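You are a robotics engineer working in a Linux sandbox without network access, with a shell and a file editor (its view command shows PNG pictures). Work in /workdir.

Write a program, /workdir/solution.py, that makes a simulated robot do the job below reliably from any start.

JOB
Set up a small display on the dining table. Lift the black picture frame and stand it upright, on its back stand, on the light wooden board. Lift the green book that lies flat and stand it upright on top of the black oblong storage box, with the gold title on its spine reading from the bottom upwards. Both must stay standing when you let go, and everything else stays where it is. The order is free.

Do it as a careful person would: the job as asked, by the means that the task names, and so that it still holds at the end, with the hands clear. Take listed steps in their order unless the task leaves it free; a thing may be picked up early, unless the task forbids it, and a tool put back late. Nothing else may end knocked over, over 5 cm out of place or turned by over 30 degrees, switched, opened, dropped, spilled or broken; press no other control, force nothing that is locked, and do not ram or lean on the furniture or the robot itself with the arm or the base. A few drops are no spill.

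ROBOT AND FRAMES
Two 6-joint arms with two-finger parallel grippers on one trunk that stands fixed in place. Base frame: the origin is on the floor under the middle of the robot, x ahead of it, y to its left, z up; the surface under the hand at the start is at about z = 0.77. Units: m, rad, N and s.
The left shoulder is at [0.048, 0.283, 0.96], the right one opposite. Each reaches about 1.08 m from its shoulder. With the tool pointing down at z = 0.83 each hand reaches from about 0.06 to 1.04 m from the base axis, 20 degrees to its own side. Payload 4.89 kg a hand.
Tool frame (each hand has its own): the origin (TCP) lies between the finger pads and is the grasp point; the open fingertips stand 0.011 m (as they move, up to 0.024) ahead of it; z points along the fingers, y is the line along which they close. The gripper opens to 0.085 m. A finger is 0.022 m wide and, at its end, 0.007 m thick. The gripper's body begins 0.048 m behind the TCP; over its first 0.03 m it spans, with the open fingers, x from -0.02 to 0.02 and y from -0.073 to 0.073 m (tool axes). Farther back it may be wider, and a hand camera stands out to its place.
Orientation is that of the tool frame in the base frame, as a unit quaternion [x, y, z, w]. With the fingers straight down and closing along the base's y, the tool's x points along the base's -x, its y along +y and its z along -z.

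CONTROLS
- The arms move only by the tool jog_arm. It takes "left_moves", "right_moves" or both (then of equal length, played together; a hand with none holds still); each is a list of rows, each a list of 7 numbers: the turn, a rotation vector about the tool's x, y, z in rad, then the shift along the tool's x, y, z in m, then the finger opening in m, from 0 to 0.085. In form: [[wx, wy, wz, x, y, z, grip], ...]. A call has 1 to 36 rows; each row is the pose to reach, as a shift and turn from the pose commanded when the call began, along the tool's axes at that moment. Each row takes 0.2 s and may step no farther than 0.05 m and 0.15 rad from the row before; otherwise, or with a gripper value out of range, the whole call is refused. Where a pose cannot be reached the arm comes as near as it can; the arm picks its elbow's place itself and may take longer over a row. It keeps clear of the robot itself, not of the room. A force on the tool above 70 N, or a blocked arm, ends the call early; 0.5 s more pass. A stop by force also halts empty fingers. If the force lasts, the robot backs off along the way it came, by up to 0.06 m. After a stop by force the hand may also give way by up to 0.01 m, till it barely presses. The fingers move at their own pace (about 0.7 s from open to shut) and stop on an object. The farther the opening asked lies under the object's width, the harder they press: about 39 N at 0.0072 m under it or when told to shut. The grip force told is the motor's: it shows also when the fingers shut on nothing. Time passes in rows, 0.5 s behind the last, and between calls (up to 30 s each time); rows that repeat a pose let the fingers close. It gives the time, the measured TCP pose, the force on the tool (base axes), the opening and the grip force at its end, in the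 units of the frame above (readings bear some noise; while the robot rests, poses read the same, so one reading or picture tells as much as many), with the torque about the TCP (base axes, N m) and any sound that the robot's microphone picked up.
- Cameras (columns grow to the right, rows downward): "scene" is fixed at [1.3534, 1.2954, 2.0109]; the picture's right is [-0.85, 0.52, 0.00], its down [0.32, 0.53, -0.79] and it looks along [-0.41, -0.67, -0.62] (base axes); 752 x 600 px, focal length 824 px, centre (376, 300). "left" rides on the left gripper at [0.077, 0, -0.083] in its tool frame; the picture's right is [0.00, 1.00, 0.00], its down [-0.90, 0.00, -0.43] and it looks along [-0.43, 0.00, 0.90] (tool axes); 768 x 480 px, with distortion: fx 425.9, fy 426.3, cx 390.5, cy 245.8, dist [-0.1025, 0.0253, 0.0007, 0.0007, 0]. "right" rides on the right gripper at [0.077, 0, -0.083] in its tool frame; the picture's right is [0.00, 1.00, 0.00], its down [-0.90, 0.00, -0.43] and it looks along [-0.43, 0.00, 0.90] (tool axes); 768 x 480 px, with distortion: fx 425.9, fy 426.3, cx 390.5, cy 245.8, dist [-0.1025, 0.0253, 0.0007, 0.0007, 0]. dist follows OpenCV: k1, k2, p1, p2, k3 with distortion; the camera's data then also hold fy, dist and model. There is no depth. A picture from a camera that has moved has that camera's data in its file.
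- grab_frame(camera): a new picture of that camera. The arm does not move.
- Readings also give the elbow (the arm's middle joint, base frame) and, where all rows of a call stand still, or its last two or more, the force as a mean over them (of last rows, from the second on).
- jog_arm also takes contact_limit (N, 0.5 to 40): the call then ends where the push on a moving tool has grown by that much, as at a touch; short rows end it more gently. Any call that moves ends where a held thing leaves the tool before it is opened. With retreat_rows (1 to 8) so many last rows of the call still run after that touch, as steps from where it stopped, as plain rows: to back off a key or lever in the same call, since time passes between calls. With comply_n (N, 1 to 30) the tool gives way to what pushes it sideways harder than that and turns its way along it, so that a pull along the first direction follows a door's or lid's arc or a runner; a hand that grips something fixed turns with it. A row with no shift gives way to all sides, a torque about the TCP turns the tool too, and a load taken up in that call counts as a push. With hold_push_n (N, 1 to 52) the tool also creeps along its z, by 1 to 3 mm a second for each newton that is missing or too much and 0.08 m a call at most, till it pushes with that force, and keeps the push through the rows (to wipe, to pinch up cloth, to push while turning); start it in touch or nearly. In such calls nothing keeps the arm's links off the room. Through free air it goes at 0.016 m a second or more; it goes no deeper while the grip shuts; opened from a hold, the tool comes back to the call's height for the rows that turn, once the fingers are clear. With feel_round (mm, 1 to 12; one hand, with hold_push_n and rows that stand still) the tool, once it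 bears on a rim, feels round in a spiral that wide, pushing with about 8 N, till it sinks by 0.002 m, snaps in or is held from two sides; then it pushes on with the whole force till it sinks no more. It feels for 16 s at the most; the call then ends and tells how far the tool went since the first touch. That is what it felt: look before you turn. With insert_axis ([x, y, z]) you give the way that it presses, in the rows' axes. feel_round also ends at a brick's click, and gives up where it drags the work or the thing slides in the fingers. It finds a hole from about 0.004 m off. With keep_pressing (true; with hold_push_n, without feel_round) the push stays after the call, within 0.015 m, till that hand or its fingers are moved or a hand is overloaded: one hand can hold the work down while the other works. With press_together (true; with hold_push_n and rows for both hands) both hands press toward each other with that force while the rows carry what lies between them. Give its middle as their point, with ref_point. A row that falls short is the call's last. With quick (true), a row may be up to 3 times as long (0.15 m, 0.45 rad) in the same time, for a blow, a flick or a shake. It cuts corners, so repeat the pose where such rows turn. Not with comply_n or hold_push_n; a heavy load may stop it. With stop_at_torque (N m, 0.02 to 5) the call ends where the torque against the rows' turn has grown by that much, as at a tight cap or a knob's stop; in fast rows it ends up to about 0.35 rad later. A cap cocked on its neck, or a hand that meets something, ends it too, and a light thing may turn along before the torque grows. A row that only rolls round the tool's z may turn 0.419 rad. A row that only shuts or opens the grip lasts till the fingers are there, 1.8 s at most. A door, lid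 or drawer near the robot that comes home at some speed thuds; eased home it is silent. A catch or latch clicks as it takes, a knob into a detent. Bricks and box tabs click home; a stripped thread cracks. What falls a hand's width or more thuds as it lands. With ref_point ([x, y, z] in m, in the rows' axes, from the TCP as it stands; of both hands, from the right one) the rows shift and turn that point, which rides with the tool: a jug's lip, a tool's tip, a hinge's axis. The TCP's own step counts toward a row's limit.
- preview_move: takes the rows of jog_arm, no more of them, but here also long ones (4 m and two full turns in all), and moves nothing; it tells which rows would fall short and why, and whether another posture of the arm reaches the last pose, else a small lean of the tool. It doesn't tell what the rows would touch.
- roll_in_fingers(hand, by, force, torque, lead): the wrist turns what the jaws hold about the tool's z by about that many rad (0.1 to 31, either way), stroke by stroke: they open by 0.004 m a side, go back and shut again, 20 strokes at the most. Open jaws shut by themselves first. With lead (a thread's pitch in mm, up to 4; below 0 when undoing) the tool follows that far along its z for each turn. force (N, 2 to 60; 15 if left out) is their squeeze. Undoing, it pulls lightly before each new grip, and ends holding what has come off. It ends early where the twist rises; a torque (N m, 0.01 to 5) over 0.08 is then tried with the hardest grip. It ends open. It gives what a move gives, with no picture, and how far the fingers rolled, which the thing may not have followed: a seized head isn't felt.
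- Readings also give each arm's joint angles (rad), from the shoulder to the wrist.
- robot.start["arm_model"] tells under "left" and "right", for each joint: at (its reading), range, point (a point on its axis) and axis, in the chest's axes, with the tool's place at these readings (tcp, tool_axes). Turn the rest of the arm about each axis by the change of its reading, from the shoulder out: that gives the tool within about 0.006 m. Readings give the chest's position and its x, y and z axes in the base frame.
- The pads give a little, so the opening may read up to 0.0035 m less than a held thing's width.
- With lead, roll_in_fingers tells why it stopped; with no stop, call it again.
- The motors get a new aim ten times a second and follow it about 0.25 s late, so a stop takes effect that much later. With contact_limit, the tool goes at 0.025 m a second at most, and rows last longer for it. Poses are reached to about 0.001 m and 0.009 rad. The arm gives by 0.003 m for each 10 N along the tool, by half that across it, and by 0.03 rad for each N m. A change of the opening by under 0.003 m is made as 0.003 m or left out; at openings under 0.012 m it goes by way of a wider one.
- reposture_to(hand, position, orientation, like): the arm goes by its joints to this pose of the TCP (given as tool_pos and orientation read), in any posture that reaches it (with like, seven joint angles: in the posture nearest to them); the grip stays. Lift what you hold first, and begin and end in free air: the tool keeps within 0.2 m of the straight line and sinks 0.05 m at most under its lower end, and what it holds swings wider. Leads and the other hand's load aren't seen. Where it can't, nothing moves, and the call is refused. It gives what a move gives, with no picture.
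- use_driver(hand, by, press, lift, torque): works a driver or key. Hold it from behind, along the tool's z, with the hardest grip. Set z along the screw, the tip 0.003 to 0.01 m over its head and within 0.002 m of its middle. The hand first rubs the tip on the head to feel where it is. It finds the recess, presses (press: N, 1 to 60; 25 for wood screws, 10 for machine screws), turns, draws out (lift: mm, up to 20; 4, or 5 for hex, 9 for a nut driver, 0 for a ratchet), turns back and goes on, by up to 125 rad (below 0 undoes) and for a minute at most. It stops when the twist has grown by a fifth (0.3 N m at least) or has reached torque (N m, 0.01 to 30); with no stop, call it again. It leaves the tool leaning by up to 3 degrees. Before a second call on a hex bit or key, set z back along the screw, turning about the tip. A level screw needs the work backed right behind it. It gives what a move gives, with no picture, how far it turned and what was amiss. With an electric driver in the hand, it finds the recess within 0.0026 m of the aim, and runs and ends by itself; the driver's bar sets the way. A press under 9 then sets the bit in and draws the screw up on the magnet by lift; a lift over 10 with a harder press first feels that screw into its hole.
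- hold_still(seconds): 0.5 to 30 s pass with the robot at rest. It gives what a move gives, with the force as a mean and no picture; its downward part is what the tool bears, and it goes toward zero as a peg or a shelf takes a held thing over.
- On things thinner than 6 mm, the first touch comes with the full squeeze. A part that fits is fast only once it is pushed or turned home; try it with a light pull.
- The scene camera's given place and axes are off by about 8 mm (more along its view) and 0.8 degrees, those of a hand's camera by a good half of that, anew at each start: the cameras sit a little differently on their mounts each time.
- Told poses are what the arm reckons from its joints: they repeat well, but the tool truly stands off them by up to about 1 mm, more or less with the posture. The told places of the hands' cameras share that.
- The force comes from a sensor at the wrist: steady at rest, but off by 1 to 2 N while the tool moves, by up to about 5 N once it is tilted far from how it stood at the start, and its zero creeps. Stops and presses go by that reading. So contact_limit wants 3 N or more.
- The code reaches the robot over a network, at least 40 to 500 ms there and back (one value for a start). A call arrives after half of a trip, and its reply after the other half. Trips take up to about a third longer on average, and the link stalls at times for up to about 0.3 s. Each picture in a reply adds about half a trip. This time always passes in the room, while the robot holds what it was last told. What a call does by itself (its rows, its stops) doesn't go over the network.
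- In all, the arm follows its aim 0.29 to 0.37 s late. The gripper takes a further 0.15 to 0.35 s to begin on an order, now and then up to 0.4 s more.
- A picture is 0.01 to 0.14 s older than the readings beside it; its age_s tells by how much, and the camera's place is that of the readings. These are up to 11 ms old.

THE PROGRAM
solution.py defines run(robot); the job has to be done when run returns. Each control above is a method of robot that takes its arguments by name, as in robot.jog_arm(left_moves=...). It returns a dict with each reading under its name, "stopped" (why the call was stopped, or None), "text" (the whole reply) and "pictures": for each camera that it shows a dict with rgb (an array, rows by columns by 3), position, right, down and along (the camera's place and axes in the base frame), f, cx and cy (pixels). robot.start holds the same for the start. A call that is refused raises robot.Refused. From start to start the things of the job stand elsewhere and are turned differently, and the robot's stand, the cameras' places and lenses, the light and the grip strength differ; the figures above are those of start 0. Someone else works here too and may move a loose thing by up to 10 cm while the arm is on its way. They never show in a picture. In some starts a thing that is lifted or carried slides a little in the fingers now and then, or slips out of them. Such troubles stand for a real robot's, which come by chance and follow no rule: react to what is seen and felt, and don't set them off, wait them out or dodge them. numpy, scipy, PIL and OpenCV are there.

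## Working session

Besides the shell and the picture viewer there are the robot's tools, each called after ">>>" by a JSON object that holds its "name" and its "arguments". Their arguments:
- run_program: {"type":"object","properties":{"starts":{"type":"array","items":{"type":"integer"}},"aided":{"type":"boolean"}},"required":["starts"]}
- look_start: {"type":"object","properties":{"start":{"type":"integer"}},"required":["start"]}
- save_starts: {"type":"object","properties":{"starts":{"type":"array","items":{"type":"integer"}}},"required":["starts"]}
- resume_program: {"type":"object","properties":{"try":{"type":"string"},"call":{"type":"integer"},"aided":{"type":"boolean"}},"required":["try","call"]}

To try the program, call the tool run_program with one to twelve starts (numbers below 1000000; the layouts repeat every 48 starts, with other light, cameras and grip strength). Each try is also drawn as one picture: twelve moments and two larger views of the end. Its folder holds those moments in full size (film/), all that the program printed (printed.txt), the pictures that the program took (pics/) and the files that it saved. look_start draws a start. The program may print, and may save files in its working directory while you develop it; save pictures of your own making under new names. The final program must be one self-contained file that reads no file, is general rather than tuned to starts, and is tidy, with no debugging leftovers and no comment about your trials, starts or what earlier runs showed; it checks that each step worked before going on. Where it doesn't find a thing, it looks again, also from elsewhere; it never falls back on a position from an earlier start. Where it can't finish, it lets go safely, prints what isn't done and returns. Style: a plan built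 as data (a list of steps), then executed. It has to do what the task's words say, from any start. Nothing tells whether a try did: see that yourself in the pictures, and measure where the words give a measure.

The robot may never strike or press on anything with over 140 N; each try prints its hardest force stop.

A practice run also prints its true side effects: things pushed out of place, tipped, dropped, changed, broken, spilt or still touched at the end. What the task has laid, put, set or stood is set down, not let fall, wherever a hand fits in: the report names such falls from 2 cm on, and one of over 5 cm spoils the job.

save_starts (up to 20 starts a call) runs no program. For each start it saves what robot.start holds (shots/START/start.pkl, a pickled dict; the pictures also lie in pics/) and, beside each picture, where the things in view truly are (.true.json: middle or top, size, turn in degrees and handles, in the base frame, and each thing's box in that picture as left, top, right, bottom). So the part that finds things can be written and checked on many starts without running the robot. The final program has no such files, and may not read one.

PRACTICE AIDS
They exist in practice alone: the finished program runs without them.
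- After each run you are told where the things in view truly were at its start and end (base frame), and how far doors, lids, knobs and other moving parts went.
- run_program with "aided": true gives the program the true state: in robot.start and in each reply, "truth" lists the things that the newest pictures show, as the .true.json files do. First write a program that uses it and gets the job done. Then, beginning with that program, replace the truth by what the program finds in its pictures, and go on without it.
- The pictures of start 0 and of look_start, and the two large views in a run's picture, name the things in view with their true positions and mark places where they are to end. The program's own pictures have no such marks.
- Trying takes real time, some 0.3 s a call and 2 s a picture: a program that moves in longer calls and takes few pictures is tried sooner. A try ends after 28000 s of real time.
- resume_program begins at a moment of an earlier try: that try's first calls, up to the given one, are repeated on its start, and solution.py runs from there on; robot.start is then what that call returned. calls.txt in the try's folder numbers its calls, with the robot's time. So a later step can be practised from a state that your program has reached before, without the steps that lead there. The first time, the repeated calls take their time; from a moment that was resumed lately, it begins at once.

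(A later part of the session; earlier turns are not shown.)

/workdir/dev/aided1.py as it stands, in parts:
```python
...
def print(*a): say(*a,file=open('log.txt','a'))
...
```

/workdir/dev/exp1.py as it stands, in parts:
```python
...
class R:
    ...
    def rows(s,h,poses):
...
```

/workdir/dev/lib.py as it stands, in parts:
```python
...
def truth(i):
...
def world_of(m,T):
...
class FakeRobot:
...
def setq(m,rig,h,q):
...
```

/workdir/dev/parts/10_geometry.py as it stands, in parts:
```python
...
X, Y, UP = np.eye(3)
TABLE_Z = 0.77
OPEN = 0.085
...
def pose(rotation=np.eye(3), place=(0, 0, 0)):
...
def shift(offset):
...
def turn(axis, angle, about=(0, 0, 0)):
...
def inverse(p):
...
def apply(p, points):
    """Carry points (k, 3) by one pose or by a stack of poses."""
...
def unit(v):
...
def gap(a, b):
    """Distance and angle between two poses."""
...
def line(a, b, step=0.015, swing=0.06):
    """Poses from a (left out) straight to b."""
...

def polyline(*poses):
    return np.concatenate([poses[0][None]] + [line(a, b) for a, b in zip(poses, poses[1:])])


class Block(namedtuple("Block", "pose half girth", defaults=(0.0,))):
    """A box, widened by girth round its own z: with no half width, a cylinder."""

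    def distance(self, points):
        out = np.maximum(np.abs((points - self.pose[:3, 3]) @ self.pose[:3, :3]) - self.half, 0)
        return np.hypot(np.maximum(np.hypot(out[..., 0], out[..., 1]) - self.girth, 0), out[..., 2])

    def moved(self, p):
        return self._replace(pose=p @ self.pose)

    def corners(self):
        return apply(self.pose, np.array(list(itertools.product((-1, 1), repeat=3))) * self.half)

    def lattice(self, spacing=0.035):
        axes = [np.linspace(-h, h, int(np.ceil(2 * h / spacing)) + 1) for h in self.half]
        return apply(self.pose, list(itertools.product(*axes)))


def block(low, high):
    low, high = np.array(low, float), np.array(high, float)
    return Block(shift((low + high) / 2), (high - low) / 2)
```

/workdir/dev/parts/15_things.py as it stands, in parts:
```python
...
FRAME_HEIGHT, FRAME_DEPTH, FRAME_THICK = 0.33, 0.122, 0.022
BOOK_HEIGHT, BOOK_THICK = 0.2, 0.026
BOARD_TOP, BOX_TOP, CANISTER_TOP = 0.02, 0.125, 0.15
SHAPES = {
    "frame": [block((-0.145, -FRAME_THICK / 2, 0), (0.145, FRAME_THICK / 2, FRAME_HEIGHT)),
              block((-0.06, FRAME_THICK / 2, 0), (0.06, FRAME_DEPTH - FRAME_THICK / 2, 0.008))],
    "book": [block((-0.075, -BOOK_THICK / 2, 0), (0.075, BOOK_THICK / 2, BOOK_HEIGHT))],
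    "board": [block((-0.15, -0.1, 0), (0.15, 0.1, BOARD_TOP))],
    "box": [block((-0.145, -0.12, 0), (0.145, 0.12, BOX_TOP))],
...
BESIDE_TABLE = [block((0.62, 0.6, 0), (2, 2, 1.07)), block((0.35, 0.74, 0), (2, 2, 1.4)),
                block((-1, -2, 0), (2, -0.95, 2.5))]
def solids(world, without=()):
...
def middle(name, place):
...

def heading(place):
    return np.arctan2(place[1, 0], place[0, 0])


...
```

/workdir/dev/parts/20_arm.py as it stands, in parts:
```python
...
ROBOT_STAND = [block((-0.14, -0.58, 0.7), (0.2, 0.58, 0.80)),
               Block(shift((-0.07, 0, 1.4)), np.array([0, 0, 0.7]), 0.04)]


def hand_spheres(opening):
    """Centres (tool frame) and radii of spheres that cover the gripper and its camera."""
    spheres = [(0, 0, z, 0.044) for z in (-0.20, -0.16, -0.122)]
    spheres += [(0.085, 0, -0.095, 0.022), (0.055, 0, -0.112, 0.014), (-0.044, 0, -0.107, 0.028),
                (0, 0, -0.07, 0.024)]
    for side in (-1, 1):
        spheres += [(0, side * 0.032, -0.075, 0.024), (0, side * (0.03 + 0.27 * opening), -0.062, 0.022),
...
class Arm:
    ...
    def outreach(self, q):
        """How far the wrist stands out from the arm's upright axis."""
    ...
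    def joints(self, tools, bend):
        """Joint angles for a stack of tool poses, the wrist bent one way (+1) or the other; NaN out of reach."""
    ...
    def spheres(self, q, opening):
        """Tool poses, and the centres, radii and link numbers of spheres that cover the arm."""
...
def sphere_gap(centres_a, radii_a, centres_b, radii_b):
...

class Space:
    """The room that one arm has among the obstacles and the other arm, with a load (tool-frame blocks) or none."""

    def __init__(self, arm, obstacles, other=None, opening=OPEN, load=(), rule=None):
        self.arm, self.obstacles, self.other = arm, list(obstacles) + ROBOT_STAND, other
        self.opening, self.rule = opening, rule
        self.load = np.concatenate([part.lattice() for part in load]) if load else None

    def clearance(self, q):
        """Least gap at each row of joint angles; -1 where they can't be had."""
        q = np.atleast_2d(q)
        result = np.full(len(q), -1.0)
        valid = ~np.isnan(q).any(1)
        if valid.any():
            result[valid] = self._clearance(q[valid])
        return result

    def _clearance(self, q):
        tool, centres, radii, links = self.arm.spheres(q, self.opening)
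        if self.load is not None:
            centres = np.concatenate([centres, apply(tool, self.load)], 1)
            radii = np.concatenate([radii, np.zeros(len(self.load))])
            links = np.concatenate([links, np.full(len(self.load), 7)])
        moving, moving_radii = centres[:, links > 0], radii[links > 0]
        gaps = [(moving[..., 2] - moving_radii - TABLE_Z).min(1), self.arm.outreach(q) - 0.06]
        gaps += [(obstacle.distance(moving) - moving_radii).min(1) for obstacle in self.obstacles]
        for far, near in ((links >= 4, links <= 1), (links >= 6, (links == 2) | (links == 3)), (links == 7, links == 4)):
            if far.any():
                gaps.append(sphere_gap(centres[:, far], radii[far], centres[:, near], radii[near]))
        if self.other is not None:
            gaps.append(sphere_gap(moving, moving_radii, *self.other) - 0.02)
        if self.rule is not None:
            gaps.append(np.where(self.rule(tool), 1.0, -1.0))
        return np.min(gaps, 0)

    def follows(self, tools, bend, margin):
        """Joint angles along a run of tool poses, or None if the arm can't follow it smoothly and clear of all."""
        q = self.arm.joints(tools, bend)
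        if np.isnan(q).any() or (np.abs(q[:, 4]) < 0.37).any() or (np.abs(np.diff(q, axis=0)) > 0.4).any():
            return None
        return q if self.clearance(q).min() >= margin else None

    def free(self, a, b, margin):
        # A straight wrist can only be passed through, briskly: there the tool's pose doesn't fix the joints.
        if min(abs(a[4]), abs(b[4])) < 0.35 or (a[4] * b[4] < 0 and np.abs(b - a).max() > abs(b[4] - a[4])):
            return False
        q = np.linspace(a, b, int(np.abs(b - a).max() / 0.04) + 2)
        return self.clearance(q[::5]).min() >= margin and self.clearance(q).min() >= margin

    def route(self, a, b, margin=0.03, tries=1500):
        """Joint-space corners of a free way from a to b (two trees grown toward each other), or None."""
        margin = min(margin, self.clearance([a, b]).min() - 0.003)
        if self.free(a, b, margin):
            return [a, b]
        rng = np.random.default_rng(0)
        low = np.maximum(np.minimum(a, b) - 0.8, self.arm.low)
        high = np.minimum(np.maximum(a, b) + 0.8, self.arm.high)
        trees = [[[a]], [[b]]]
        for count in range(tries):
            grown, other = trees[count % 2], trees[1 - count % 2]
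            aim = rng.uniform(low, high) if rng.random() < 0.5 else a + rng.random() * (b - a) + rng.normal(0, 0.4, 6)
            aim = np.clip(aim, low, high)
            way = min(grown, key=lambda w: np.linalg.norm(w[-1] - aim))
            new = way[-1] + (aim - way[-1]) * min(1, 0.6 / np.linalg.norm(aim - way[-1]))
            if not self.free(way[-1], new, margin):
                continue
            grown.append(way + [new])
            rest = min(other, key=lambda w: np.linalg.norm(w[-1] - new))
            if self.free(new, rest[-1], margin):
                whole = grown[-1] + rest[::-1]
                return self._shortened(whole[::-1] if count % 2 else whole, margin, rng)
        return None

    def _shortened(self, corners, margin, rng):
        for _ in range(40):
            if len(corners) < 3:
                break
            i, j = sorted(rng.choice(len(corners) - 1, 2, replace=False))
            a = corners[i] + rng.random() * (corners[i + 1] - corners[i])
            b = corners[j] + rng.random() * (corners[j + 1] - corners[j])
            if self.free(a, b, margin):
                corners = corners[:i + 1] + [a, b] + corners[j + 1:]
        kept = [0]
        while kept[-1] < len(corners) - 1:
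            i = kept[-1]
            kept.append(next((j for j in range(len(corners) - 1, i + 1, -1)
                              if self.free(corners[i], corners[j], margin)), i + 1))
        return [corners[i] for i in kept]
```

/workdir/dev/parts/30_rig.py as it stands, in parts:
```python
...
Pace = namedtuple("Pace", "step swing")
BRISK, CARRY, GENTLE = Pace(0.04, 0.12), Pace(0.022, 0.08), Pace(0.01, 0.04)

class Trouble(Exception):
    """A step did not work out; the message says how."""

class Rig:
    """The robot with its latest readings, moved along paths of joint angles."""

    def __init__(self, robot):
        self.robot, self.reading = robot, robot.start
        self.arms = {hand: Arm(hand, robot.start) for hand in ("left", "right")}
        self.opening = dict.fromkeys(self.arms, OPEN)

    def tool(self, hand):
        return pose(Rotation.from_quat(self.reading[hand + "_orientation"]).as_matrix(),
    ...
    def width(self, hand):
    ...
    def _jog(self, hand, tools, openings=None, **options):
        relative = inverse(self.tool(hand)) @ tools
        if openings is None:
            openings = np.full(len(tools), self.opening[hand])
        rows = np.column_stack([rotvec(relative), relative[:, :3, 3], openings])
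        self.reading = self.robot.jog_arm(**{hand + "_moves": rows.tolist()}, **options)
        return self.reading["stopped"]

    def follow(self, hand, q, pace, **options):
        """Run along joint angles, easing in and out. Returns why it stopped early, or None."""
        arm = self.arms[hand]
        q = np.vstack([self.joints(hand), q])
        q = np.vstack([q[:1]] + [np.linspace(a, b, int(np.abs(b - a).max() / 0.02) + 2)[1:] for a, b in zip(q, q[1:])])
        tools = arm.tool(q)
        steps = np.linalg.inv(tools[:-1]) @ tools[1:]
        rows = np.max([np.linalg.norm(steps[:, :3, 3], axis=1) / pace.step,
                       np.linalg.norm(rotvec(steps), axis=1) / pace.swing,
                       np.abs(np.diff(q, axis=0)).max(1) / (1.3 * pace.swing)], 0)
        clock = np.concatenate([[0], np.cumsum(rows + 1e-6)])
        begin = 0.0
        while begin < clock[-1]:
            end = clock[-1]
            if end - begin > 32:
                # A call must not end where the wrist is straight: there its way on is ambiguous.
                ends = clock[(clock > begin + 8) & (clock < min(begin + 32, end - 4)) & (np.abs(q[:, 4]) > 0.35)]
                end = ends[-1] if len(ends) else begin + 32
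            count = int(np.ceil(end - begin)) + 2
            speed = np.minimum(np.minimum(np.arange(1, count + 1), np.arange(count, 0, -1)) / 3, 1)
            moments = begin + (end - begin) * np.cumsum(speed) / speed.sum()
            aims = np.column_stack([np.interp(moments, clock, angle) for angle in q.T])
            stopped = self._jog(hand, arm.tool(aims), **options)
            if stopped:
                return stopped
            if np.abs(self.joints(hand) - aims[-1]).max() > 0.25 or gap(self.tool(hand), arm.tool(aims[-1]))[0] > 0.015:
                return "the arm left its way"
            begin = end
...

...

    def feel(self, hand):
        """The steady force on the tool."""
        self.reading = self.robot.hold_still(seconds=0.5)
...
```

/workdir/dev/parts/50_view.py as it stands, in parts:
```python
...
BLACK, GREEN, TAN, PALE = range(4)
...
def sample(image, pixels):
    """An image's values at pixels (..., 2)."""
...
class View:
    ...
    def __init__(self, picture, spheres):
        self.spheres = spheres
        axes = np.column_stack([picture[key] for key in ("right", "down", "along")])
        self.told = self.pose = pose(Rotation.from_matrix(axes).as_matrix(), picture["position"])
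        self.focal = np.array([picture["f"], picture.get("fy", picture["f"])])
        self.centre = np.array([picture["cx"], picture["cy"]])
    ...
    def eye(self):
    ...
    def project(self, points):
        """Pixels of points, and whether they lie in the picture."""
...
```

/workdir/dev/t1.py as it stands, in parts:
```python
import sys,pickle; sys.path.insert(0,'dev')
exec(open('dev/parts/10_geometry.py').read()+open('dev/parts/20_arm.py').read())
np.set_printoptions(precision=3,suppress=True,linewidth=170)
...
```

View /workdir/dev/v.png

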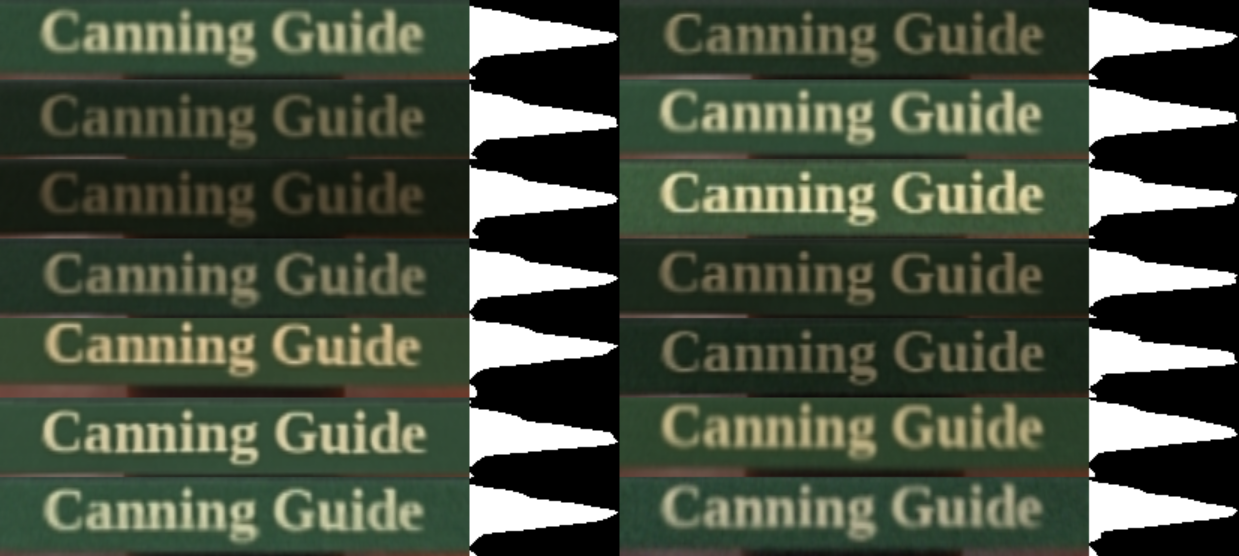

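```bash
cd /workdir/dev && python - <<'E'
import re
s=open('parts/10_geometry.py').read()
s='''"""Stand the picture frame on the board, and the book on the storage box with its title reading upward.

The things are found by fitting their outlines to the pictures of all three cameras, and are looked at again
before each move that depends on them. PLAN, at the end of the file, lists the steps.
"""
'''+s
s=s.replace('''def polyline(*poses):
    return np.concatenate([poses[0][None]] + [line(a, b) for a, b in zip(poses, poses[1:])])
''','''def polyline(*poses):
    return np.concatenate([poses[0][None]] + [line(a, b) for a, b in zip(poses, poses[1:])])


def filled(rows, step):
    """Rows of numbers with as many more between them as keep each change under the step."""
    return np.vstack([rows[0]] + [np.linspace(a, b, int(np.abs((b - a) / step).max()) + 2)[1:]
                                  for a, b in zip(rows, rows[1:])])


def backed(tool, distance):
    return tool @ shift((0, 0, -distance))


def raised(p, height):
    return shift(UP * height) @ p


def heading(p):
    return np.arctan2(p[1, 0], p[0, 0])


def standing(x, y, z, yaw):
    return shift((x, y, z)) @ turn(UP, yaw)


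def wrap(angle):
    return (angle + np.pi) % (2 * np.pi) - np.pi
''')
open('parts/10_geometry.py','w').write(s)

s=open('parts/15_things.py').read()
s='\n'+s[:s.index('def heading')]+'''def underside(name, place):
    return corners(name, place)[:, 2].min()


def half_turned(name, place, axis):
    return place @ turn(axis, np.pi, SHAPES[name][0].pose[:3, 3])


def settled(name, place):
    """The pose set exactly on the level that the thing rests on; None if it leans or hangs."""
    axis = np.abs(place[2, :3]).argmax()
    lean = np.cross(place[:3, axis] * np.sign(place[2, axis]), UP)
    place = turn(lean, 1, middle(name, place)) @ place
    rise = min(TABLE_Z + np.array([0, BOARD_TOP, BOX_TOP, CANISTER_TOP]) - underside(name, place), key=abs)
    return raised(place, rise) if np.linalg.norm(lean) < 0.045 and abs(rise) < 0.007 else None
'''
open('parts/15_things.py','w').write(s)

s=open('parts/20_arm.py').read()
i=s.index('class Space:')
s=s[:i]+'''class Space:
    """The room that one arm has among the obstacles and the other arm, with a load (tool-frame blocks) or none."""

    def __init__(self, arm, obstacles, other, opening=OPEN, load=(), floor=TABLE_Z):
        self.arm, self.obstacles, self.other = arm, obstacles + ROBOT_STAND + BESIDE_TABLE, other
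        self.opening, self.floor = opening, floor
        self.load = np.concatenate([part.lattice() for part in load]) if load else np.zeros((0, 3))

    def clearance(self, q):
        """Least gap at each row of joint angles."""
        tool, centres, radii, links = self.arm.spheres(q, self.opening)
        centres = np.concatenate([centres, apply(tool, self.load)], 1)
        radii, links = np.append(radii, np.zeros(len(self.load))), np.append(links, np.full(len(self.load), 7))
        moving, moving_radii = centres[:, links > 0], radii[links > 0]
        gaps = [(moving[..., 2] - moving_radii - self.floor).min(1), self.arm.outreach(q) - 0.06,
                sphere_gap(moving, moving_radii, *self.other) - 0.02]
        gaps += [(obstacle.distance(moving) - moving_radii).min(1) for obstacle in self.obstacles]
        for far, near in ((links >= 4, links <= 1), (links >= 6, np.isin(links, (2, 3))), (links == 7, links == 4)):
            if far.any():
                gaps.append(sphere_gap(centres[:, far], radii[far], centres[:, near], radii[near]))
        return np.min(gaps, 0)

    def follows(self, tools, bend, margin):
        """Joint angles along tool poses, or None if the arm can't follow them smoothly and keep the margin."""
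        q = self.arm.joints(tools, bend)
        if np.isnan(q).any() or (np.abs(q[:, 4]) < BENT).any() or (np.abs(np.diff(q, axis=0)) > 0.4).any():
            return None
        return q if self.clearance(q).min() >= margin else None

    def leads_on(self, tools, bend, margin):
        """The same from where the arm is: if that is tight already, the way need only get no tighter."""
        start = self.arm.joints(tools[:1], bend)
        return None if np.isnan(start).any() else self.follows(tools, bend, min(margin, self.clearance(start)[0] - 0.003))

    @staticmethod
    def legs(corners):
        """The corners of a way, with more of them so that a straight wrist is passed by that joint alone."""
        result = [corners[0]]
        for a, b in zip(corners, corners[1:]):
            if a[4] * b[4] < 0:
                crossing = a + (b - a) * a[4] / (a[4] - b[4])
                result += [bent(crossing, a[4]), bent(crossing, b[4])]
            result.append(b)
        return result

    def free(self, a, b, margin):
        if min(abs(a[4]), abs(b[4])) < BENT:
            return False
        q = filled(self.legs([a, b]), 0.04)
        return self.clearance(q[::5]).min() >= margin and self.clearance(q).min() >= margin

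    def route(self, a, b, margin=0.03, tries=1500):
        """Joint-space corners of a free way from a to b (two trees grown toward each other), or None."""
        if abs(a[4]) < BENT:
            a = max(bent(a, 1), bent(a, -1), key=lambda q: min(margin, self.clearance(q)[0]) + 0.001 * q[4] * b[4])
        margin = min(margin, self.clearance([a, b]).min() - 0.003)
        if self.free(a, b, margin):
            return self.legs([a, b])
        rng = np.random.default_rng(0)
        low = np.maximum(np.minimum(a, b) - 0.8, self.arm.low)
        high = np.minimum(np.maximum(a, b) + 0.8, self.arm.high)
        trees = [[[a]], [[b]]]
        for count in range(tries):
            grown, other = trees[count % 2], trees[1 - count % 2]
            aim = rng.uniform(low, high) if rng.random() < 0.5 else a + rng.random() * (b - a) + rng.normal(0, 0.4, 6)
            aim = np.clip(aim, low, high)
            way = min(grown, key=lambda w: np.linalg.norm(w[-1] - aim))
            new = way[-1] + (aim - way[-1]) * min(1, 0.6 / np.linalg.norm(aim - way[-1]))
            if not self.free(way[-1], new, margin):
                continue
            grown.append(way + [new])
            rest = min(other, key=lambda w: np.linalg.norm(w[-1] - new))
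            if self.free(new, rest[-1], margin):
                whole = grown[-1] + rest[::-1]
                return self._shortened(self.legs(whole[::-1] if count % 2 else whole), margin, rng)
        return None

    def _shortened(self, corners, margin, rng):
        for _ in range(40):
            i, j = sorted(rng.choice(len(corners) - 1, 2, replace=False))
            a = corners[i] + rng.random() * (corners[i + 1] - corners[i])
            b = corners[j] + rng.random() * (corners[j + 1] - corners[j])
            if self.free(a, b, margin):
                corners = corners[:i + 1] + self.legs([a, b]) + corners[j + 1:]
        kept = [0]
        while kept[-1] < len(corners) - 1:
            i = kept[-1]
            kept.append(next((j for j in range(len(corners) - 1, i + 1, -1)
                              if self.free(corners[i], corners[j], margin)), i + 1))
        return self.legs([corners[i] for i in kept])
'''
s=s.replace('''               Block(shift((-0.07, 0, 1.4)), np.array([0, 0, 0.7]), 0.04)]
''','''               Block(shift((-0.07, 0, 1.4)), np.array([0, 0, 0.7]), 0.04)]
# With the wrist straighter than this, the tool's pose hardly fixes the joints.
BENT = 0.36


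def bent(q, side):
    """The same joint angles with the wrist just safely bent to one side."""
    return np.where(np.arange(6) == 4, np.copysign(BENT + 0.1, side), q)
''')
open('parts/20_arm.py','w').write('\n'+s)

s=open('parts/30_rig.py').read()
s=s.replace('''BRISK, CARRY, GENTLE = Pace(0.04, 0.12), Pace(0.022, 0.08), Pace(0.01, 0.04)''','''BRISK, STEADY, GENTLE, CREEP = Pace(0.04, 0.12), Pace(0.018, 0.075), Pace(0.01, 0.04), Pace(0.004, 0.04)
OTHER = {"left": "right", "right": "left"}''')
s=s.replace('''        q = np.vstack([self.joints(hand), q])
        q = np.vstack([q[:1]] + [np.linspace(a, b, int(np.abs(b - a).max() / 0.02) + 2)[1:] for a, b in zip(q, q[1:])])
''','''        q = filled(np.vstack([self.joints(hand), q]), 0.02)
''').replace("(np.abs(q[:, 4]) > 0.35)]","(np.abs(q[:, 4]) > BENT)]")
s=s[:s.index("\n    def feel")]
s=s.replace('''        self.opening = dict.fromkeys(self.arms, OPEN)
''','''        self.opening = dict.fromkeys(self.arms, OPEN)
        self.mounts = {hand: inverse(self.tool(hand)) @ camera_pose(robot.start["pictures"][hand]) for hand in self.arms}
''').replace('''class Rig:''','''def camera_pose(picture):
    axes = np.column_stack([picture[key] for key in ("right", "down", "along")])
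    return pose(Rotation.from_matrix(axes).as_matrix(), picture["position"])


class Rig:''')
s=s.replace("        self.reading = self.robot.jog_arm(**{hand + \"_moves\": rows.tolist()}, **options)\n","""        try:
            self.reading = self.robot.jog_arm(**{hand + "_moves": rows.tolist()}, **options)
        except self.robot.Refused as refusal:
            raise Trouble(f"a move of the {hand} arm was refused: {refusal}") from refusal
""")
open('parts/30_rig.py','w').write('\n'+s.lstrip('\n').join(['\n','']))

s=open('parts/50_view.py').read()
s=s.replace('''        axes = np.column_stack([picture[key] for key in ("right", "down", "along")])
        self.told = self.pose = pose(Rotation.from_matrix(axes).as_matrix(), picture["position"])
''','''        self.told = self.pose = camera_pose(picture)
''')
s+='''
    def title_sense(self, book):
        """+1 or -1 as a title on the book's +x face reads along or against its z; 0 if none can be read there."""
        across, along = np.meshgrid(np.linspace(-0.016, 0.016, 65), np.linspace(0.025, 0.175, 301), indexing="ij")
        pixels, inside = self.project(apply(book, np.stack([np.full_like(along, 0.075), across, along], -1)))
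        if not inside.all() or sample(self.colours, pixels)[10:-10, :, GREEN].mean() < 0.25:
            return 0
        ink = cv2.GaussianBlur(np.log(sample(self.rgb.astype(np.float32), pixels)[..., 0] + 12), (0, 0), 0.8)
        strokes = np.abs(ink[:, 2:] - ink[:, :-2]).mean(1)
        strokes -= strokes.min()
        # More letters rise above the band of the small ones than hang below it.
        first, last = np.flatnonzero(strokes >= 0.6 * strokes.max())[[0, -1]]
        above, below = strokes[max(first - 9, 0):max(first - 2, 0)].sum(), strokes[last + 3:last + 10].sum()
        if strokes.max() < 0.06 or max(above, below) < 1.25 * min(above, below):
            return 0
        return 1 if above > below else -1
'''
open('parts/50_view.py','w').write('\n'+s)
E
cat > parts/40_plans.py <<'E'


# ---------------------------------------------------------------- planning the handling

GRIP_DEPTH = 0.021
HOVER = {"frame": 0.03, "book": 0.045}
SKIM = 0.008
MARGIN = 0.012

# key: which of the grips it is; enter: joint angles from the waiting pose to the thing; grip: the tool's pose in the
# thing's frame once the fingers are shut; tip: joint angles that tilt the thing first, the fingers narrowed round it.
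Pick = namedtuple("Pick", "key enter grip tip narrow", defaults=(None, None))


def pinch(place, slant, roll):
    """Tool pose that closes across a thing's y and points down its z, slanted toward its x."""
    y, z = roll * Y, np.sin(slant) * X - np.cos(slant) * UP
    return pose(np.stack([np.cross(y, z), y, z], 1), place)


def top_grips(height):
    """Grips over the middle of the top edge: from anywhere else a thing would swivel between the pads."""
    for slant in (0, 5, -5, 10, -10, 15, -15, 22, -22, 30, -30, 37, -37):
        for roll in (1, -1):
            if abs(slant) < 25 or roll * slant < 0:
                yield (slant, roll), pinch(UP * (height - GRIP_DEPTH), np.radians(slant), roll)


def straddling_width(tool):
    """Opening at which fingers that lean across the frame's top bar are clear of it (tool in its frame), or None."""
    for opening in np.arange(FRAME_THICK, OPEN - 0.004, 0.002):
        tip = 0.024 - 0.013 * (opening / OPEN) ** 2
        pads = apply(tool, list(itertools.product((-0.011, 0.011), (-opening / 2, opening / 2),
                                                  np.linspace(-0.045, tip, 16))))
        if np.abs(pads[pads[:, 2] < FRAME_HEIGHT, 1]).min() > FRAME_THICK / 2 + 0.003:
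            return opening + 0.004
    return None


class Planner:
    """Ways for one hand to handle one thing, in the world as last seen. Where there is none, a method gives None."""

    def __init__(self, rig, world, hand, name=None):
        self.world, self.name, self.arm, self.other = world, name, rig.arms[hand], rig.spheres(OTHER[hand])
        self.room = Space(self.arm, solids(world), self.other)
        self.around = Space(self.arm, solids(world, (name,)), self.other)

    def laden(self, grip, floor=TABLE_Z):
        load = [part.moved(inverse(grip)) for part in SHAPES[self.name]]
        return Space(self.arm, solids(self.world, (self.name,)), self.other, 0.025, load, floor)

    def homeward(self, place):
        return unit((self.arm.base * self.arm.mirror - place[:3, 3]) * (1, 1, 0))

    def plain_pick(self, key, place, grip, bend=1, back_off=0.07):
        enter = self.around.follows(polyline(backed(place @ grip, back_off), place @ grip), bend, MARGIN)
        return None if enter is None else Pick(key, enter, grip)

    def leaves(self, tool, bend):
        """Joint angles that take the open hand off the thing."""
        for distance, onward in itertools.product((0.07, 0.045, 0.038), (self.homeward(tool) + 0.3 * UP, UP)):
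            clear = backed(tool, distance / max(-tool[2, 2], 0.8))
            way = self.around.leads_on(polyline(tool, clear, shift(0.05 * onward) @ clear), bend, MARGIN)
            if way is not None:
                return way
        return None

    def stands(self, goal, grip):
        """Whether the thing can be let down on a goal, and left there."""
        tool = goal @ grip
        down = self.around.follows(polyline(raised(tool, HOVER[self.name]), tool), 1, MARGIN)
        return down is not None and self.leaves(tool, 1) is not None


class FramePlanner(Planner):
    """The frame is taken by its top bar and carried upright, a little higher than the board."""

    def tipping_picks(self, key, grip, lean):
        """For a frame too far off for an upright hand: straddle its top bar leaning, then tip it toward the robot."""
        frame = self.world["frame"]
        side = np.sign(self.homeward(frame) @ frame[:3, 1])
        edge = Y * (FRAME_DEPTH - FRAME_THICK / 2 if side > 0 else -FRAME_THICK / 2)
        leaning = turn(X, -side * lean, grip[:3, 3]) @ grip
        enter = self.around.follows(polyline(raised(backed(frame @ leaning, 0.05), 0.03), frame @ leaning), 1, MARGIN)
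        if enter is None or (narrow := straddling_width(leaning)) is None:
            return
        for tilt in np.radians(np.arange(5, 31, 3)):
            tools = [frame @ turn(X, -side * tilt * t, edge) @ turn(X, -side * lean * (1 - t), grip[:3, 3]) @ grip
                     for t in np.linspace(0, 1, 25)]
            if (tip := self.around.follows(np.array(tools), 1, MARGIN)) is not None:
                yield Pick(key, enter, grip, tip, narrow)

    def picks(self, leans, favourite):
        grips = {(slant, roll, lean): grip for lean in leans for (slant, roll), grip in top_grips(FRAME_HEIGHT)}
        for key in sorted(grips, key=lambda k: (k != favourite, abs(k[0]) + 2 * k[2] + 20 * (k[2] > 0))):
            if key[2]:
                yield from itertools.islice(self.tipping_picks(key, grips[key], np.radians(key[2])), 3)
            elif pick := self.plain_pick(key, self.world["frame"], grips[key]):
                yield pick

    def pick(self, favourite=None, leans=(0, 10, 18, 26, 34, 42)):
        """The most upright grip with which the frame can be brought all the way."""
        for pick in itertools.islice(self.picks(leans, favourite), 60):
            lift = self.lift(self.arm.tool((pick.enter if pick.tip is None else pick.tip)[-1]), pick.grip)
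            if lift is not None and self.carry(self.arm.tool(lift[-1]), pick.grip, tries=14):
                return pick
        return None

    def corner_pick(self, favourite=None):
        """A grip on the nearer top corner, by which the frame can be drawn along its own width."""
        frame = self.world["frame"]
        side = np.sign(self.homeward(frame) @ frame[:3, 0])
        keys = sorted((k for k in itertools.product((35, 45, 55, 65), (side, -side)) if k[0] > 0),
                      key=lambda k: k != favourite)
        for slant, roll in keys:
            grip = pinch((side * 0.12, 0, FRAME_HEIGHT - GRIP_DEPTH), np.radians(-side * slant), roll)
            pick = self.plain_pick((slant, roll), frame, grip, back_off=0.08)
            if pick and pick.enter[:, 2].min() > 0.25 and self.drawing(frame @ grip, grip) is not None:
                return pick
        return None

    def drawing(self, tool, grip):
        """Joint angles that draw the frame by its corner, raised a little, to where an upright hand gets at it."""
        frame, space = tool @ inverse(grip), self.laden(grip, TABLE_Z - 0.03)
        for slants, distance in itertools.product((16, 31), np.arange(0.06, 0.32, 0.03)):
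            move = shift(np.sign(grip[0, 3]) * distance * frame[:3, 0])
            picks = (self.plain_pick(key, move @ frame, top) for key, top in top_grips(FRAME_HEIGHT)
                     if abs(key[0]) < slants)
            if any(pick and pick.enter[:, 2].min() > 0.4 for pick in picks):
                way = space.leads_on(polyline(tool, raised(tool, SKIM), raised(move @ tool, SKIM), move @ tool), 1, 0.02)
                if way is not None and self.leaves(move @ tool, 1) is not None:
                    return way
        return None

    def lift(self, tool, grip):
        """Joint angles up to the height for carrying. A tilted frame can't stand, so it is righted first, low down."""
        frame, space = tool @ inverse(grip), self.laden(grip, TABLE_Z - 0.03)
        level, height = underside("frame", frame), TABLE_Z + BOARD_TOP + HOVER["frame"]
        for skim, distance in itertools.product((level + SKIM, height), np.arange(0, 0.31, 0.02)):
            upright = standing(*(frame[:3, 3] + distance * self.homeward(frame))[:2], height, heading(frame))
            if not self.arm.joints((upright @ grip)[None], 1)[0, 2] > 0.25:
                continue
            frames = [raised(place, skim - underside("frame", place)) for place in polyline(frame, upright)]
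            way = space.leads_on(polyline(tool, *(np.array(frames) @ grip), upright @ grip), 1, MARGIN)
            if way is not None:
                return way
        return None

    def carry(self, tool, grip, tries=40):
        """From the lifted frame: joint angles to just over the board, and the frame's goal on it."""
        frame, space, rng = tool @ inverse(grip), self.laden(grip), np.random.default_rng(0)
        hover, ends = HOVER["frame"], []
        lifted = raised(tool, max(0.0, TABLE_Z + BOARD_TOP + hover - underside("frame", frame)))
        for half_turn in (0, np.pi):
            goal = self.world["board"] @ turn(UP, half_turn) @ shift((0, (FRAME_THICK - FRAME_DEPTH) / 2, BOARD_TOP))
            if self.stands(goal, grip):
                # Of the two ways round, only one may stay within the range of the last joint.
                short = wrap(heading(goal) - heading(frame))
                ends += [(goal, swing) for swing in (short, short - np.sign(short) * 2 * np.pi) if abs(swing) < 4.8]
        here = np.append(frame[:2, 3], heading(frame))
        for attempt, (goal, swing) in itertools.product(range(tries), sorted(ends, key=lambda end: abs(end[1]))):
            # It is drawn in before it is turned, so that it sweeps nothing that stands farther out on the table.
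            last = np.append(goal[:2, 3], here[2] + swing)
            first = here + (last - here) * (0.35, 0.35, 0)
            height = hover + (0.17 if attempt > 0.7 * tries else 0)
            if attempt:
                first[:2] += rng.normal(0, 0.06, 2)
                last[:2] += rng.normal(0, 0.1, 2)
                first[0], last[0] = min(first[0], max(here[0] - 0.08, 0.8)), min(last[0], 0.85)
            stations = [standing(x, y, goal[2, 3] + height, yaw) @ grip for x, y, yaw in np.linspace(first, last, 4)]
            tools = polyline(lifted, *stations, raised(goal @ grip, height), raised(goal @ grip, hover))
            way = space.leads_on(tools, 1, 0.025 if attempt < tries / 2 else MARGIN)
            if way is not None:
                return way, goal
        return None


class BookPlanner(Planner):
    """The book is taken by the end that is to be its top. Its width stays level, so its weight never twists it."""

    def goals(self, grip):
        """Upright places on the box within reach, the most central and square ones first, with what each costs."""
        x, y, yaw = np.array(list(itertools.product(np.arange(-0.1, 0.101, 0.02), np.arange(-0.08, 0.081, 0.02),
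                                                    np.radians(np.arange(0, 360, 15))))).T
        (long, short, _), (wide, thick, _) = SHAPES["box"][0].half, SHAPES["book"][0].half
        cos, sin = np.abs(np.cos(yaw)), np.abs(np.sin(yaw))
        rim = np.minimum(long - np.abs(x) - wide * cos - thick * sin, short - np.abs(y) - wide * sin - thick * cos)
        goals = np.tile(np.eye(4), (len(x), 1, 1))
        goals[:, :3, :3] = Rotation.from_rotvec(np.outer(yaw, UP)).as_matrix()
        goals[:, :3, 3] = np.column_stack([x, y, np.full(len(x), BOX_TOP)])
        goals = self.world["box"] @ goals
        elbow = self.arm.joints(raised(goals @ grip, HOVER["book"] + 0.01), 1)[:, 2]
        cost = (np.hypot(x, y) + 0.015 * (cos * sin > 0.01) + 3 * np.maximum(0.04 - rim, 0)
                + 0.1 * np.maximum(0.45 - elbow, 0))
        usable = np.flatnonzero((rim > 0.022) & ~np.isnan(elbow))
        return [(cost[i], goals[i]) for i in usable[np.argsort(cost[usable])]]

    @staticmethod
    def attitude(tool, grip):
        """The gripped book as (x, y, z of the grip, heading of its width, its tilt about that)."""
        book = tool @ inverse(grip)
        unturned = turn(UP, -heading(book)) @ book
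        return np.append(tool[:3, 3], [heading(book), np.arctan2(unturned[2, 1], unturned[2, 2])])

    @staticmethod
    def level_way(grip, *attitudes):
        steps = filled(attitudes, np.array([0.015, 0.015, 0.015, 0.05, 0.05]))
        return np.array([standing(*step[:4]) @ turn(X, step[4]) @ pose(grip[:3, :3]) for step in steps])

    def bend(self, tool):
        """A hand that points about level reaches so near a book only with its wrist bent back."""
        return 1 if tool[2, 2] < -0.5 else -1

    def wrist_flip(self, tool, grip, rng):
        """One try at joint angles that bring the wrist over from bent back to bent forward."""
        space = self.laden(grip)
        roll = self.arm.joints(tool[None], -1)[0, 5]
        q1, q2, q3, pitch = rng.uniform((-0.45, -0.45, 1.5, 0), (0.35, 0.35, 2.4, 0.5))
        q = np.linspace((q1, q2, q3, q2 + q3 - np.pi / 2, -0.8, roll),
                        (q1, q2, q3, q2 + q3 - pitch, 0.8, roll + np.pi / 2 - pitch), 40)
        for _ in range(4):
            slope = [(self.arm.tool(q + nudge * np.eye(6)[5]) @ inverse(grip))[:, 2, 0] for nudge in (0, 1e-3)]
            q[:, 5] -= np.clip(1e-3 * slope[0] / (slope[1] - slope[0]), -0.5, 0.5)
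        if not ((q > self.arm.low) & (q < self.arm.high)).all() or np.abs(np.diff(q, axis=0)).max() > 0.15:
            return None
        if space.clearance(q).min() < 0.035:
            return None
        here, there = self.attitude(tool, grip), self.attitude(self.arm.tool(q[0]), grip)
        there[3] = here[3] + wrap(there[3] - here[3])
        way = space.leads_on(self.level_way(grip, here, there), -1, 0.03)
        return None if way is None or np.abs(way[-1] - q[0]).max() > 0.15 else np.vstack([way, q[1:]])

    def effort(self, q):
        """Low for a way that stays low, ends near the box and keeps well clear of everything."""
        places = self.arm.tool(q)[:, :3, 3]
        return (2 * places[:, 2].max() + np.linalg.norm(places[-1, :2] - self.world["box"][:2, 3])
                - 2 * min(0.08, self.around.clearance(q[-40:]).min()))

    def approach(self, tool, grip, goals):
        """From a tool pose with the wrist bent forward: joint angles to just over a goal, and that goal."""
        space, here = self.laden(grip), self.attitude(tool, grip)
        ranked = sorted(goals[:60], key=lambda g: g[0] + 0.012 * abs(wrap(heading(g[1]) - here[3])))
        for cost, goal in ranked[:8]:
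            if cost > goals[0][0] + 0.04 or not self.stands(goal, grip):
                continue
            there = self.attitude(raised(goal @ grip, HOVER["book"]), grip)
            there[3] = here[3] + wrap(there[3] - here[3])
            hanging = here + (there - here) * (0.5, 0.5, 0, 0.5, 1)
            hanging[2] = max(there[2] + 0.02, min(here[2], there[2] + 0.1))
            for stations in ([hanging], []) if abs(here[4]) > 0.2 else ([], [hanging]):
                if (way := space.leads_on(self.level_way(grip, here, *stations, there), 1, 0.03)) is not None:
                    return way, goal
        return None

    def lift(self, tool, grip):
        return self.around.leads_on(polyline(tool, raised(tool, HOVER["book"])), self.bend(tool), 0.005)

    def carry(self, tool, grip, tries=150):
        """From the lifted book: joint angles to just over the box, and the book's goal on it."""
        goals, rng = self.goals(grip), np.random.default_rng(0)
        if self.bend(tool) > 0:
            return self.approach(tool, grip, goals)
        flips = (self.wrist_flip(tool, grip, rng) for _ in range(tries if goals else 0))
        for flip in sorted(itertools.islice((q for q in flips if q is not None), 12), key=self.effort):
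            if found := self.approach(self.arm.tool(flip[-1]), grip, goals):
                return np.vstack([flip, found[0]]), found[1]
        return None

    def pick(self, favourite=None):
        """The grip with which the book can be brought to the best place on the box."""
        book, picks = self.world["book"], []
        roomy = Space(self.arm, solids(self.world, ("book", "canister")), self.other)
        for key, grip in top_grips(BOOK_HEIGHT):
            pick = self.plain_pick(key, book, grip, self.bend(book @ grip), 0.048)
            if pick and (goals := self.goals(grip)):
                tight = max(0.0, 0.04 - roomy.clearance(pick.enter).min())
                picks.append((goals[0][0] + 0.0005 * abs(key[0]) + tight - 0.03 * (key == favourite), pick))
        for _, pick in sorted(picks, key=lambda ranked: ranked[0]):
            lift = self.lift(book @ pick.grip, pick.grip)
            if lift is not None and self.carry(self.arm.tool(lift[-1]), pick.grip):
                return pick
        return None
E
cat > t2.py <<'E'
import sys; sys.path.insert(0,'/workdir/dev')
from lib import *
m=load(40)
for i in range(36):
    rig=m.Rig(FakeRobot(i)); W=world_of(m,truth(i))
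    setq(m,rig,'left',np.array([-0.46,-0.3,1.0,.75,1.28,-1.35]))
    P=m.FramePlanner(rig,W,'right','frame'); t=time.time(); p=P.pick(None,(0,10,18)); out=''
    if p is None:
        c=P.corner_pick()
        if c:
            way=P.drawing(P.arm.tool(c.enter[-1]),c.grip); F=P.arm.tool(way[-1])@m.inverse(c.grip); out='draw %s %.2f'%(c.key,m.gap(F,W['frame'])[0]); W['frame']=F; P=m.FramePlanner(rig,W,'right','frame')
        p=P.pick()
    if p is None: print(i,'none',out,time.time()-t); continue
    tool=P.arm.tool((p.enter if p.tip is None else p.tip)[-1]); lift=P.lift(tool,p.grip); way,goal=P.carry(P.arm.tool(lift[-1]),p.grip)
    F=tool@m.inverse(p.grip); L=P.arm.tool(lift)@m.inverse(p.grip); tilted=[m.underside('frame',f)-0.77 for f in L if f[2,2]<0.999]
    print(i,out,p.key,'tilt %.0f'%np.degrees(np.arccos(min(1,F[2,2]))),'drift %.2f'%np.hypot(*(L[-1]-L[0])[:2,3]),'tilted up to %.3f'%max(tilted+[0]),'q3min %.2f'%min(way[:,2].min(),p.enter[:,2].min()),len(way),'zmax %.2f'%P.arm.tool(way)[:,2,3].max(),'%.1fs'%(time.time()-t))
E
cat > t3.py <<'E'
import sys; sys.path.insert(0,'/workdir/dev')
from lib import *
m=load(40)
for i in range(0,36):
    rig=m.Rig(FakeRobot(i)); W=world_of(m,truth(i))
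    setq(m,rig,'right',np.array([-0.46,-0.3,1.0,.75,1.28,-1.35]))
    W['frame']=W['board']@m.shift((0,-0.05,0.02))
    P=m.BookPlanner(rig,W,'left','book'); t=time.time(); p=P.pick(None)
    if p is None: print(i,'none',time.time()-t); continue
    tool=P.arm.tool(P.lift(P.arm.tool(p.enter[-1]),p.grip)[-1]); way,goal=P.carry(tool,p.grip)
    B=P.arm.tool(way)@m.inverse(p.grip)
    rel=m.inverse(W['box'])@goal
    t1=time.time(); r=P.room.route(np.array([-0.236,-0.236,1.899,1.578,1.241,-1.826]),p.enter[0])
    print(i,p.key,'off',rel[:2,3].round(2),'%.0f'%np.degrees(m.heading(rel)),'q3min %.2f'%way[:,2].min(),len(way),'zmax %.2f'%P.arm.tool(way)[:,2,3].max(),'%.1fs'%(t1-t), r and len(r),'%.1f'%(time.time()-t1))
E
python t2.py; python t3.py
```

```text
0  (-30, 1, 0) tilt 0 drift 0.00 tilted up to 0.000 q3min 0.38 31 zmax 1.13 0.3s
1  (5, 1, 0) tilt 0 drift 0.00 tilted up to 0.000 q3min 0.18 34 zmax 1.13 0.2s
2  (0, 1, 10) tilt 5 drift 0.04 tilted up to 0.008 q3min 0.48 25 zmax 1.13 0.2s
3  (-15, 1, 0) tilt 0 drift 0.00 tilted up to 0.000 q3min 0.44 60 zmax 1.13 0.3s
4 draw (45, np.float64(1.0)) 0.21 (-30, 1, 0) tilt 0 drift 0.00 tilted up to 0.000 q3min 0.35 49 zmax 1.13 1.1s
5  (0, 1, 0) tilt 0 drift 0.00 tilted up to 0.000 q3min 1.10 33 zmax 1.13 0.2s
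6  (-15, 1, 10) tilt 5 drift 0.06 tilted up to 0.008 q3min 0.12 42 zmax 1.13 0.2s
7  (0, 1, 10) tilt 5 drift 0.06 tilted up to 0.008 q3min 0.16 33 zmax 1.13 0.2s
8  (0, 1, 18) tilt 8 drift 0.08 tilted up to 0.050 q3min 0.46 21 zmax 1.13 1.5s
9  (10, 1, 0) tilt 0 drift 0.00 tilted up to 0.000 q3min 0.41 30 zmax 1.13 0.2s
10 draw (45, np.float64(-1.0)) 0.21 (30, -1, 0) tilt 0 drift 0.00 tilted up to 0.000 q3min 0.34 41 zmax 1.13 0.8s
11  (30, -1, 18) tilt 8 drift 0.10 tilted up to 0.008 q3min 0.24 30 zmax 1.13 0.2s
12  (0, 1, 0) tilt 0 drift 0.00 tilted up to 0.000 q3min 0.64 51 zmax 1.13 0.2s
13  (10, 1, 0) tilt 0 drift 0.00 tilted up to 0.000 q3min 0.25 51 zmax 1.13 0.3s
14  (-30, 1, 0) tilt 0 drift 0.00 tilted up to 0.000 q3min 0.27 35 zmax 1.13 0.2s
15  (0, 1, 0) tilt 0 drift 0.00 tilted up to 0.000 q3min 1.25 21 zmax 1.13 0.1s
16 draw (35, np.float64(-1.0)) 0.18 (10, 1, 0) tilt 0 drift 0.02 tilted up to 0.000 q3min 0.25 29 zmax 1.13 0.4s
17  (-37, 1, 10) tilt 5 drift 0.04 tilted up to 0.008 q3min 0.37 44 zmax 1.13 0.2s
18  (-37, 1, 0) tilt 0 drift 0.02 tilted up to 0.000 q3min 0.37 74 zmax 1.13 0.3s
19  (0, 1, 0) tilt 0 drift 0.00 tilted up to 0.000 q3min 0.23 30 zmax 1.13 0.1s
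20  (0, 1, 0) tilt 0 drift 0.00 tilted up to 0.000 q3min 0.47 35 zmax 1.13 0.2s
21  (0, 1, 26) tilt 11 drift 0.12 tilted up to 0.008 q3min 0.30 26 zmax 1.13 0.3s
22  (15, 1, 0) tilt 0 drift 0.02 tilted up to 0.000 q3min 0.29 36 zmax 1.13 0.2s
23  (0, 1, 0) tilt 0 drift 0.00 tilted up to 0.000 q3min 1.17 35 zmax 1.13 0.2s
24  (-5, 1, 34) tilt 17 drift 0.20 tilted up to 0.008 q3min 0.15 30 zmax 1.13 0.3s
25  (0, 1, 0) tilt 0 drift 0.00 tilted up to 0.000 q3min 0.99 31 zmax 1.13 0.2s
26  (0, 1, 0) tilt 0 drift 0.00 tilted up to 0.000 q3min 0.99 34 zmax 1.13 0.2s
27  (15, 1, 0) tilt 0 drift 0.02 tilted up to 0.000 q3min 0.17 39 zmax 1.13 0.2s
28  (0, 1, 0) tilt 0 drift 0.00 tilted up to 0.000 q3min 0.91 31 zmax 1.13 0.2s
29  (0, 1, 0) tilt 0 drift 0.00 tilted up to 0.000 q3min 0.98 34 zmax 1.13 0.1s
30  (0, 1, 0) tilt 0 drift 0.00 tilted up to 0.000 q3min 1.02 30 zmax 1.13 0.2s
31  (-5, 1, 0) tilt 0 drift 0.00 tilted up to 0.000 q3min 0.35 35 zmax 1.13 0.1s
32  (0, 1, 0) tilt 0 drift 0.00 tilted up to 0.000 q3min 0.34 26 zmax 1.13 0.1s
33  (0, 1, 0) tilt 0 drift 0.00 tilted up to 0.000 q3min 0.69 25 zmax 1.13 0.2s
34  (0, 1, 10) tilt 5 drift 0.04 tilted up to 0.008 q3min 0.28 22 zmax 1.13 0.2s
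35  (0, 1, 34) tilt 14 drift 0.16 tilted up to 0.008 q3min 0.44 30 zmax 1.13 0.3s
0 (10, 1) off [0. 0.] -90 q3min 0.62 84 zmax 1.20 2.0s 5 0.5
1 (-15, 1) off [0. 0.] 0 q3min 0.50 101 zmax 1.20 2.3s 6 0.2
2 (-5, 1) off [0. 0.] -90 q3min 0.48 95 zmax 1.20 1.3s 6 0.4
3 (5, 1) off [0. 0.] 90 q3min 0.54 80 zmax 1.20 1.7s 5 0.3
4 (-22, 1) off [0. 0.] -90 q3min 0.58 105 zmax 1.21 1.7s 7 0.3
5 (0, 1) off [0. 0.] -90 q3min 0.70 81 zmax 1.21 4.0s 6 0.3
6 (0, 1) off [0. 0.] 90 q3min 0.95 83 zmax 1.27 3.5s 5 0.3
7 (10, 1) off [0. 0.] 135 q3min 0.44 77 zmax 1.20 2.7s 5 0.4
8 (5, 1) off [0. 0.] 180 q3min 0.64 86 zmax 1.19 6.8s 5 0.4
9 (0, -1) off [0. 0.] -0 q3min 1.01 95 zmax 1.26 1.8s 5 0.4
10 (-10, 1) off [0. 0.] 0 q3min 0.68 115 zmax 1.20 1.4s 6 0.3
11 (0, 1) off [0. 0.] 0 q3min 0.89 75 zmax 1.20 1.2s 5 0.3
12 (5, 1) off [0. 0.] -0 q3min 0.96 90 zmax 1.19 4.1s 8 0.4
13 (0, 1) off [0. 0.] 180 q3min 0.60 82 zmax 1.20 1.6s 5 0.2
14 (0, 1) off [0. 0.] 90 q3min 0.74 81 zmax 1.20 1.6s 5 0.3
15 (-15, -1) off [0. 0.] 105 q3min 0.45 121 zmax 1.24 2.4s 6 0.3
16 (0, 1) off [0. 0.] -90 q3min 0.82 81 zmax 1.20 1.3s 5 0.3
17 (10, 1) off [0. 0.] 180 q3min 0.62 83 zmax 1.26 3.9s 7 0.4
18 (0, 1) off [0. 0.] -90 q3min 0.61 94 zmax 1.22 6.5s 5 0.3
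19 (0, 1) off [0. 0.] 180 q3min 0.75 81 zmax 1.20 1.4s 5 0.3
20 (-22, 1) off [0. 0.] -165 q3min 0.54 88 zmax 1.27 5.4s 6 0.3
21 (-10, 1) off [0.02 0.  ] -30 q3min 0.43 107 zmax 1.20 1.8s 6 0.2
22 (-10, 1) off [-0.02  0.06] 180 q3min 0.41 115 zmax 1.20 2.7s 6 0.4
23 (5, 1) off [0. 0.] 180 q3min 0.57 93 zmax 1.15 1.8s 8 2.2
24 (5, 1) off [0. 0.] 90 q3min 0.56 89 zmax 1.15 1.4s 5 0.3
25 (-5, 1) off [0. 0.] 90 q3min 0.44 106 zmax 1.20 1.9s 6 0.3
26 (-37, 1) off [0. 0.] 180 q3min 0.58 81 zmax 1.27 6.0s 5 1.4
27 (10, 1) off [0. 0.] 0 q3min 0.60 84 zmax 1.20 1.9s 5 0.2
28 (0, -1) off [0. 0.] -90 q3min 0.63 81 zmax 1.26 2.9s 6 0.5
29 (5, 1) off [0. 0.] 180 q3min 0.53 83 zmax 1.20 1.4s 5 0.4
30 (0, 1) off [0. 0.] 180 q3min 0.65 85 zmax 1.19 5.7s 5 0.4
31 (0, 1) off [0. 0.] -0 q3min 0.54 82 zmax 1.20 1.6s 5 0.3
32 (0, 1) off [0. 0.] -90 q3min 0.69 75 zmax 1.20 1.4s 5 0.4
33 (0, 1) off [0. 0.] 180 q3min 0.60 85 zmax 1.24 3.1s 6 0.3
34 (5, 1) off [0. 0.] 90 q3min 0.56 83 zmax 1.20 1.3s 5 0.4
35 (0, 1) off [0. 0.] 15 q3min 0.56 81 zmax 1.21 3.7s 5 0.3
```

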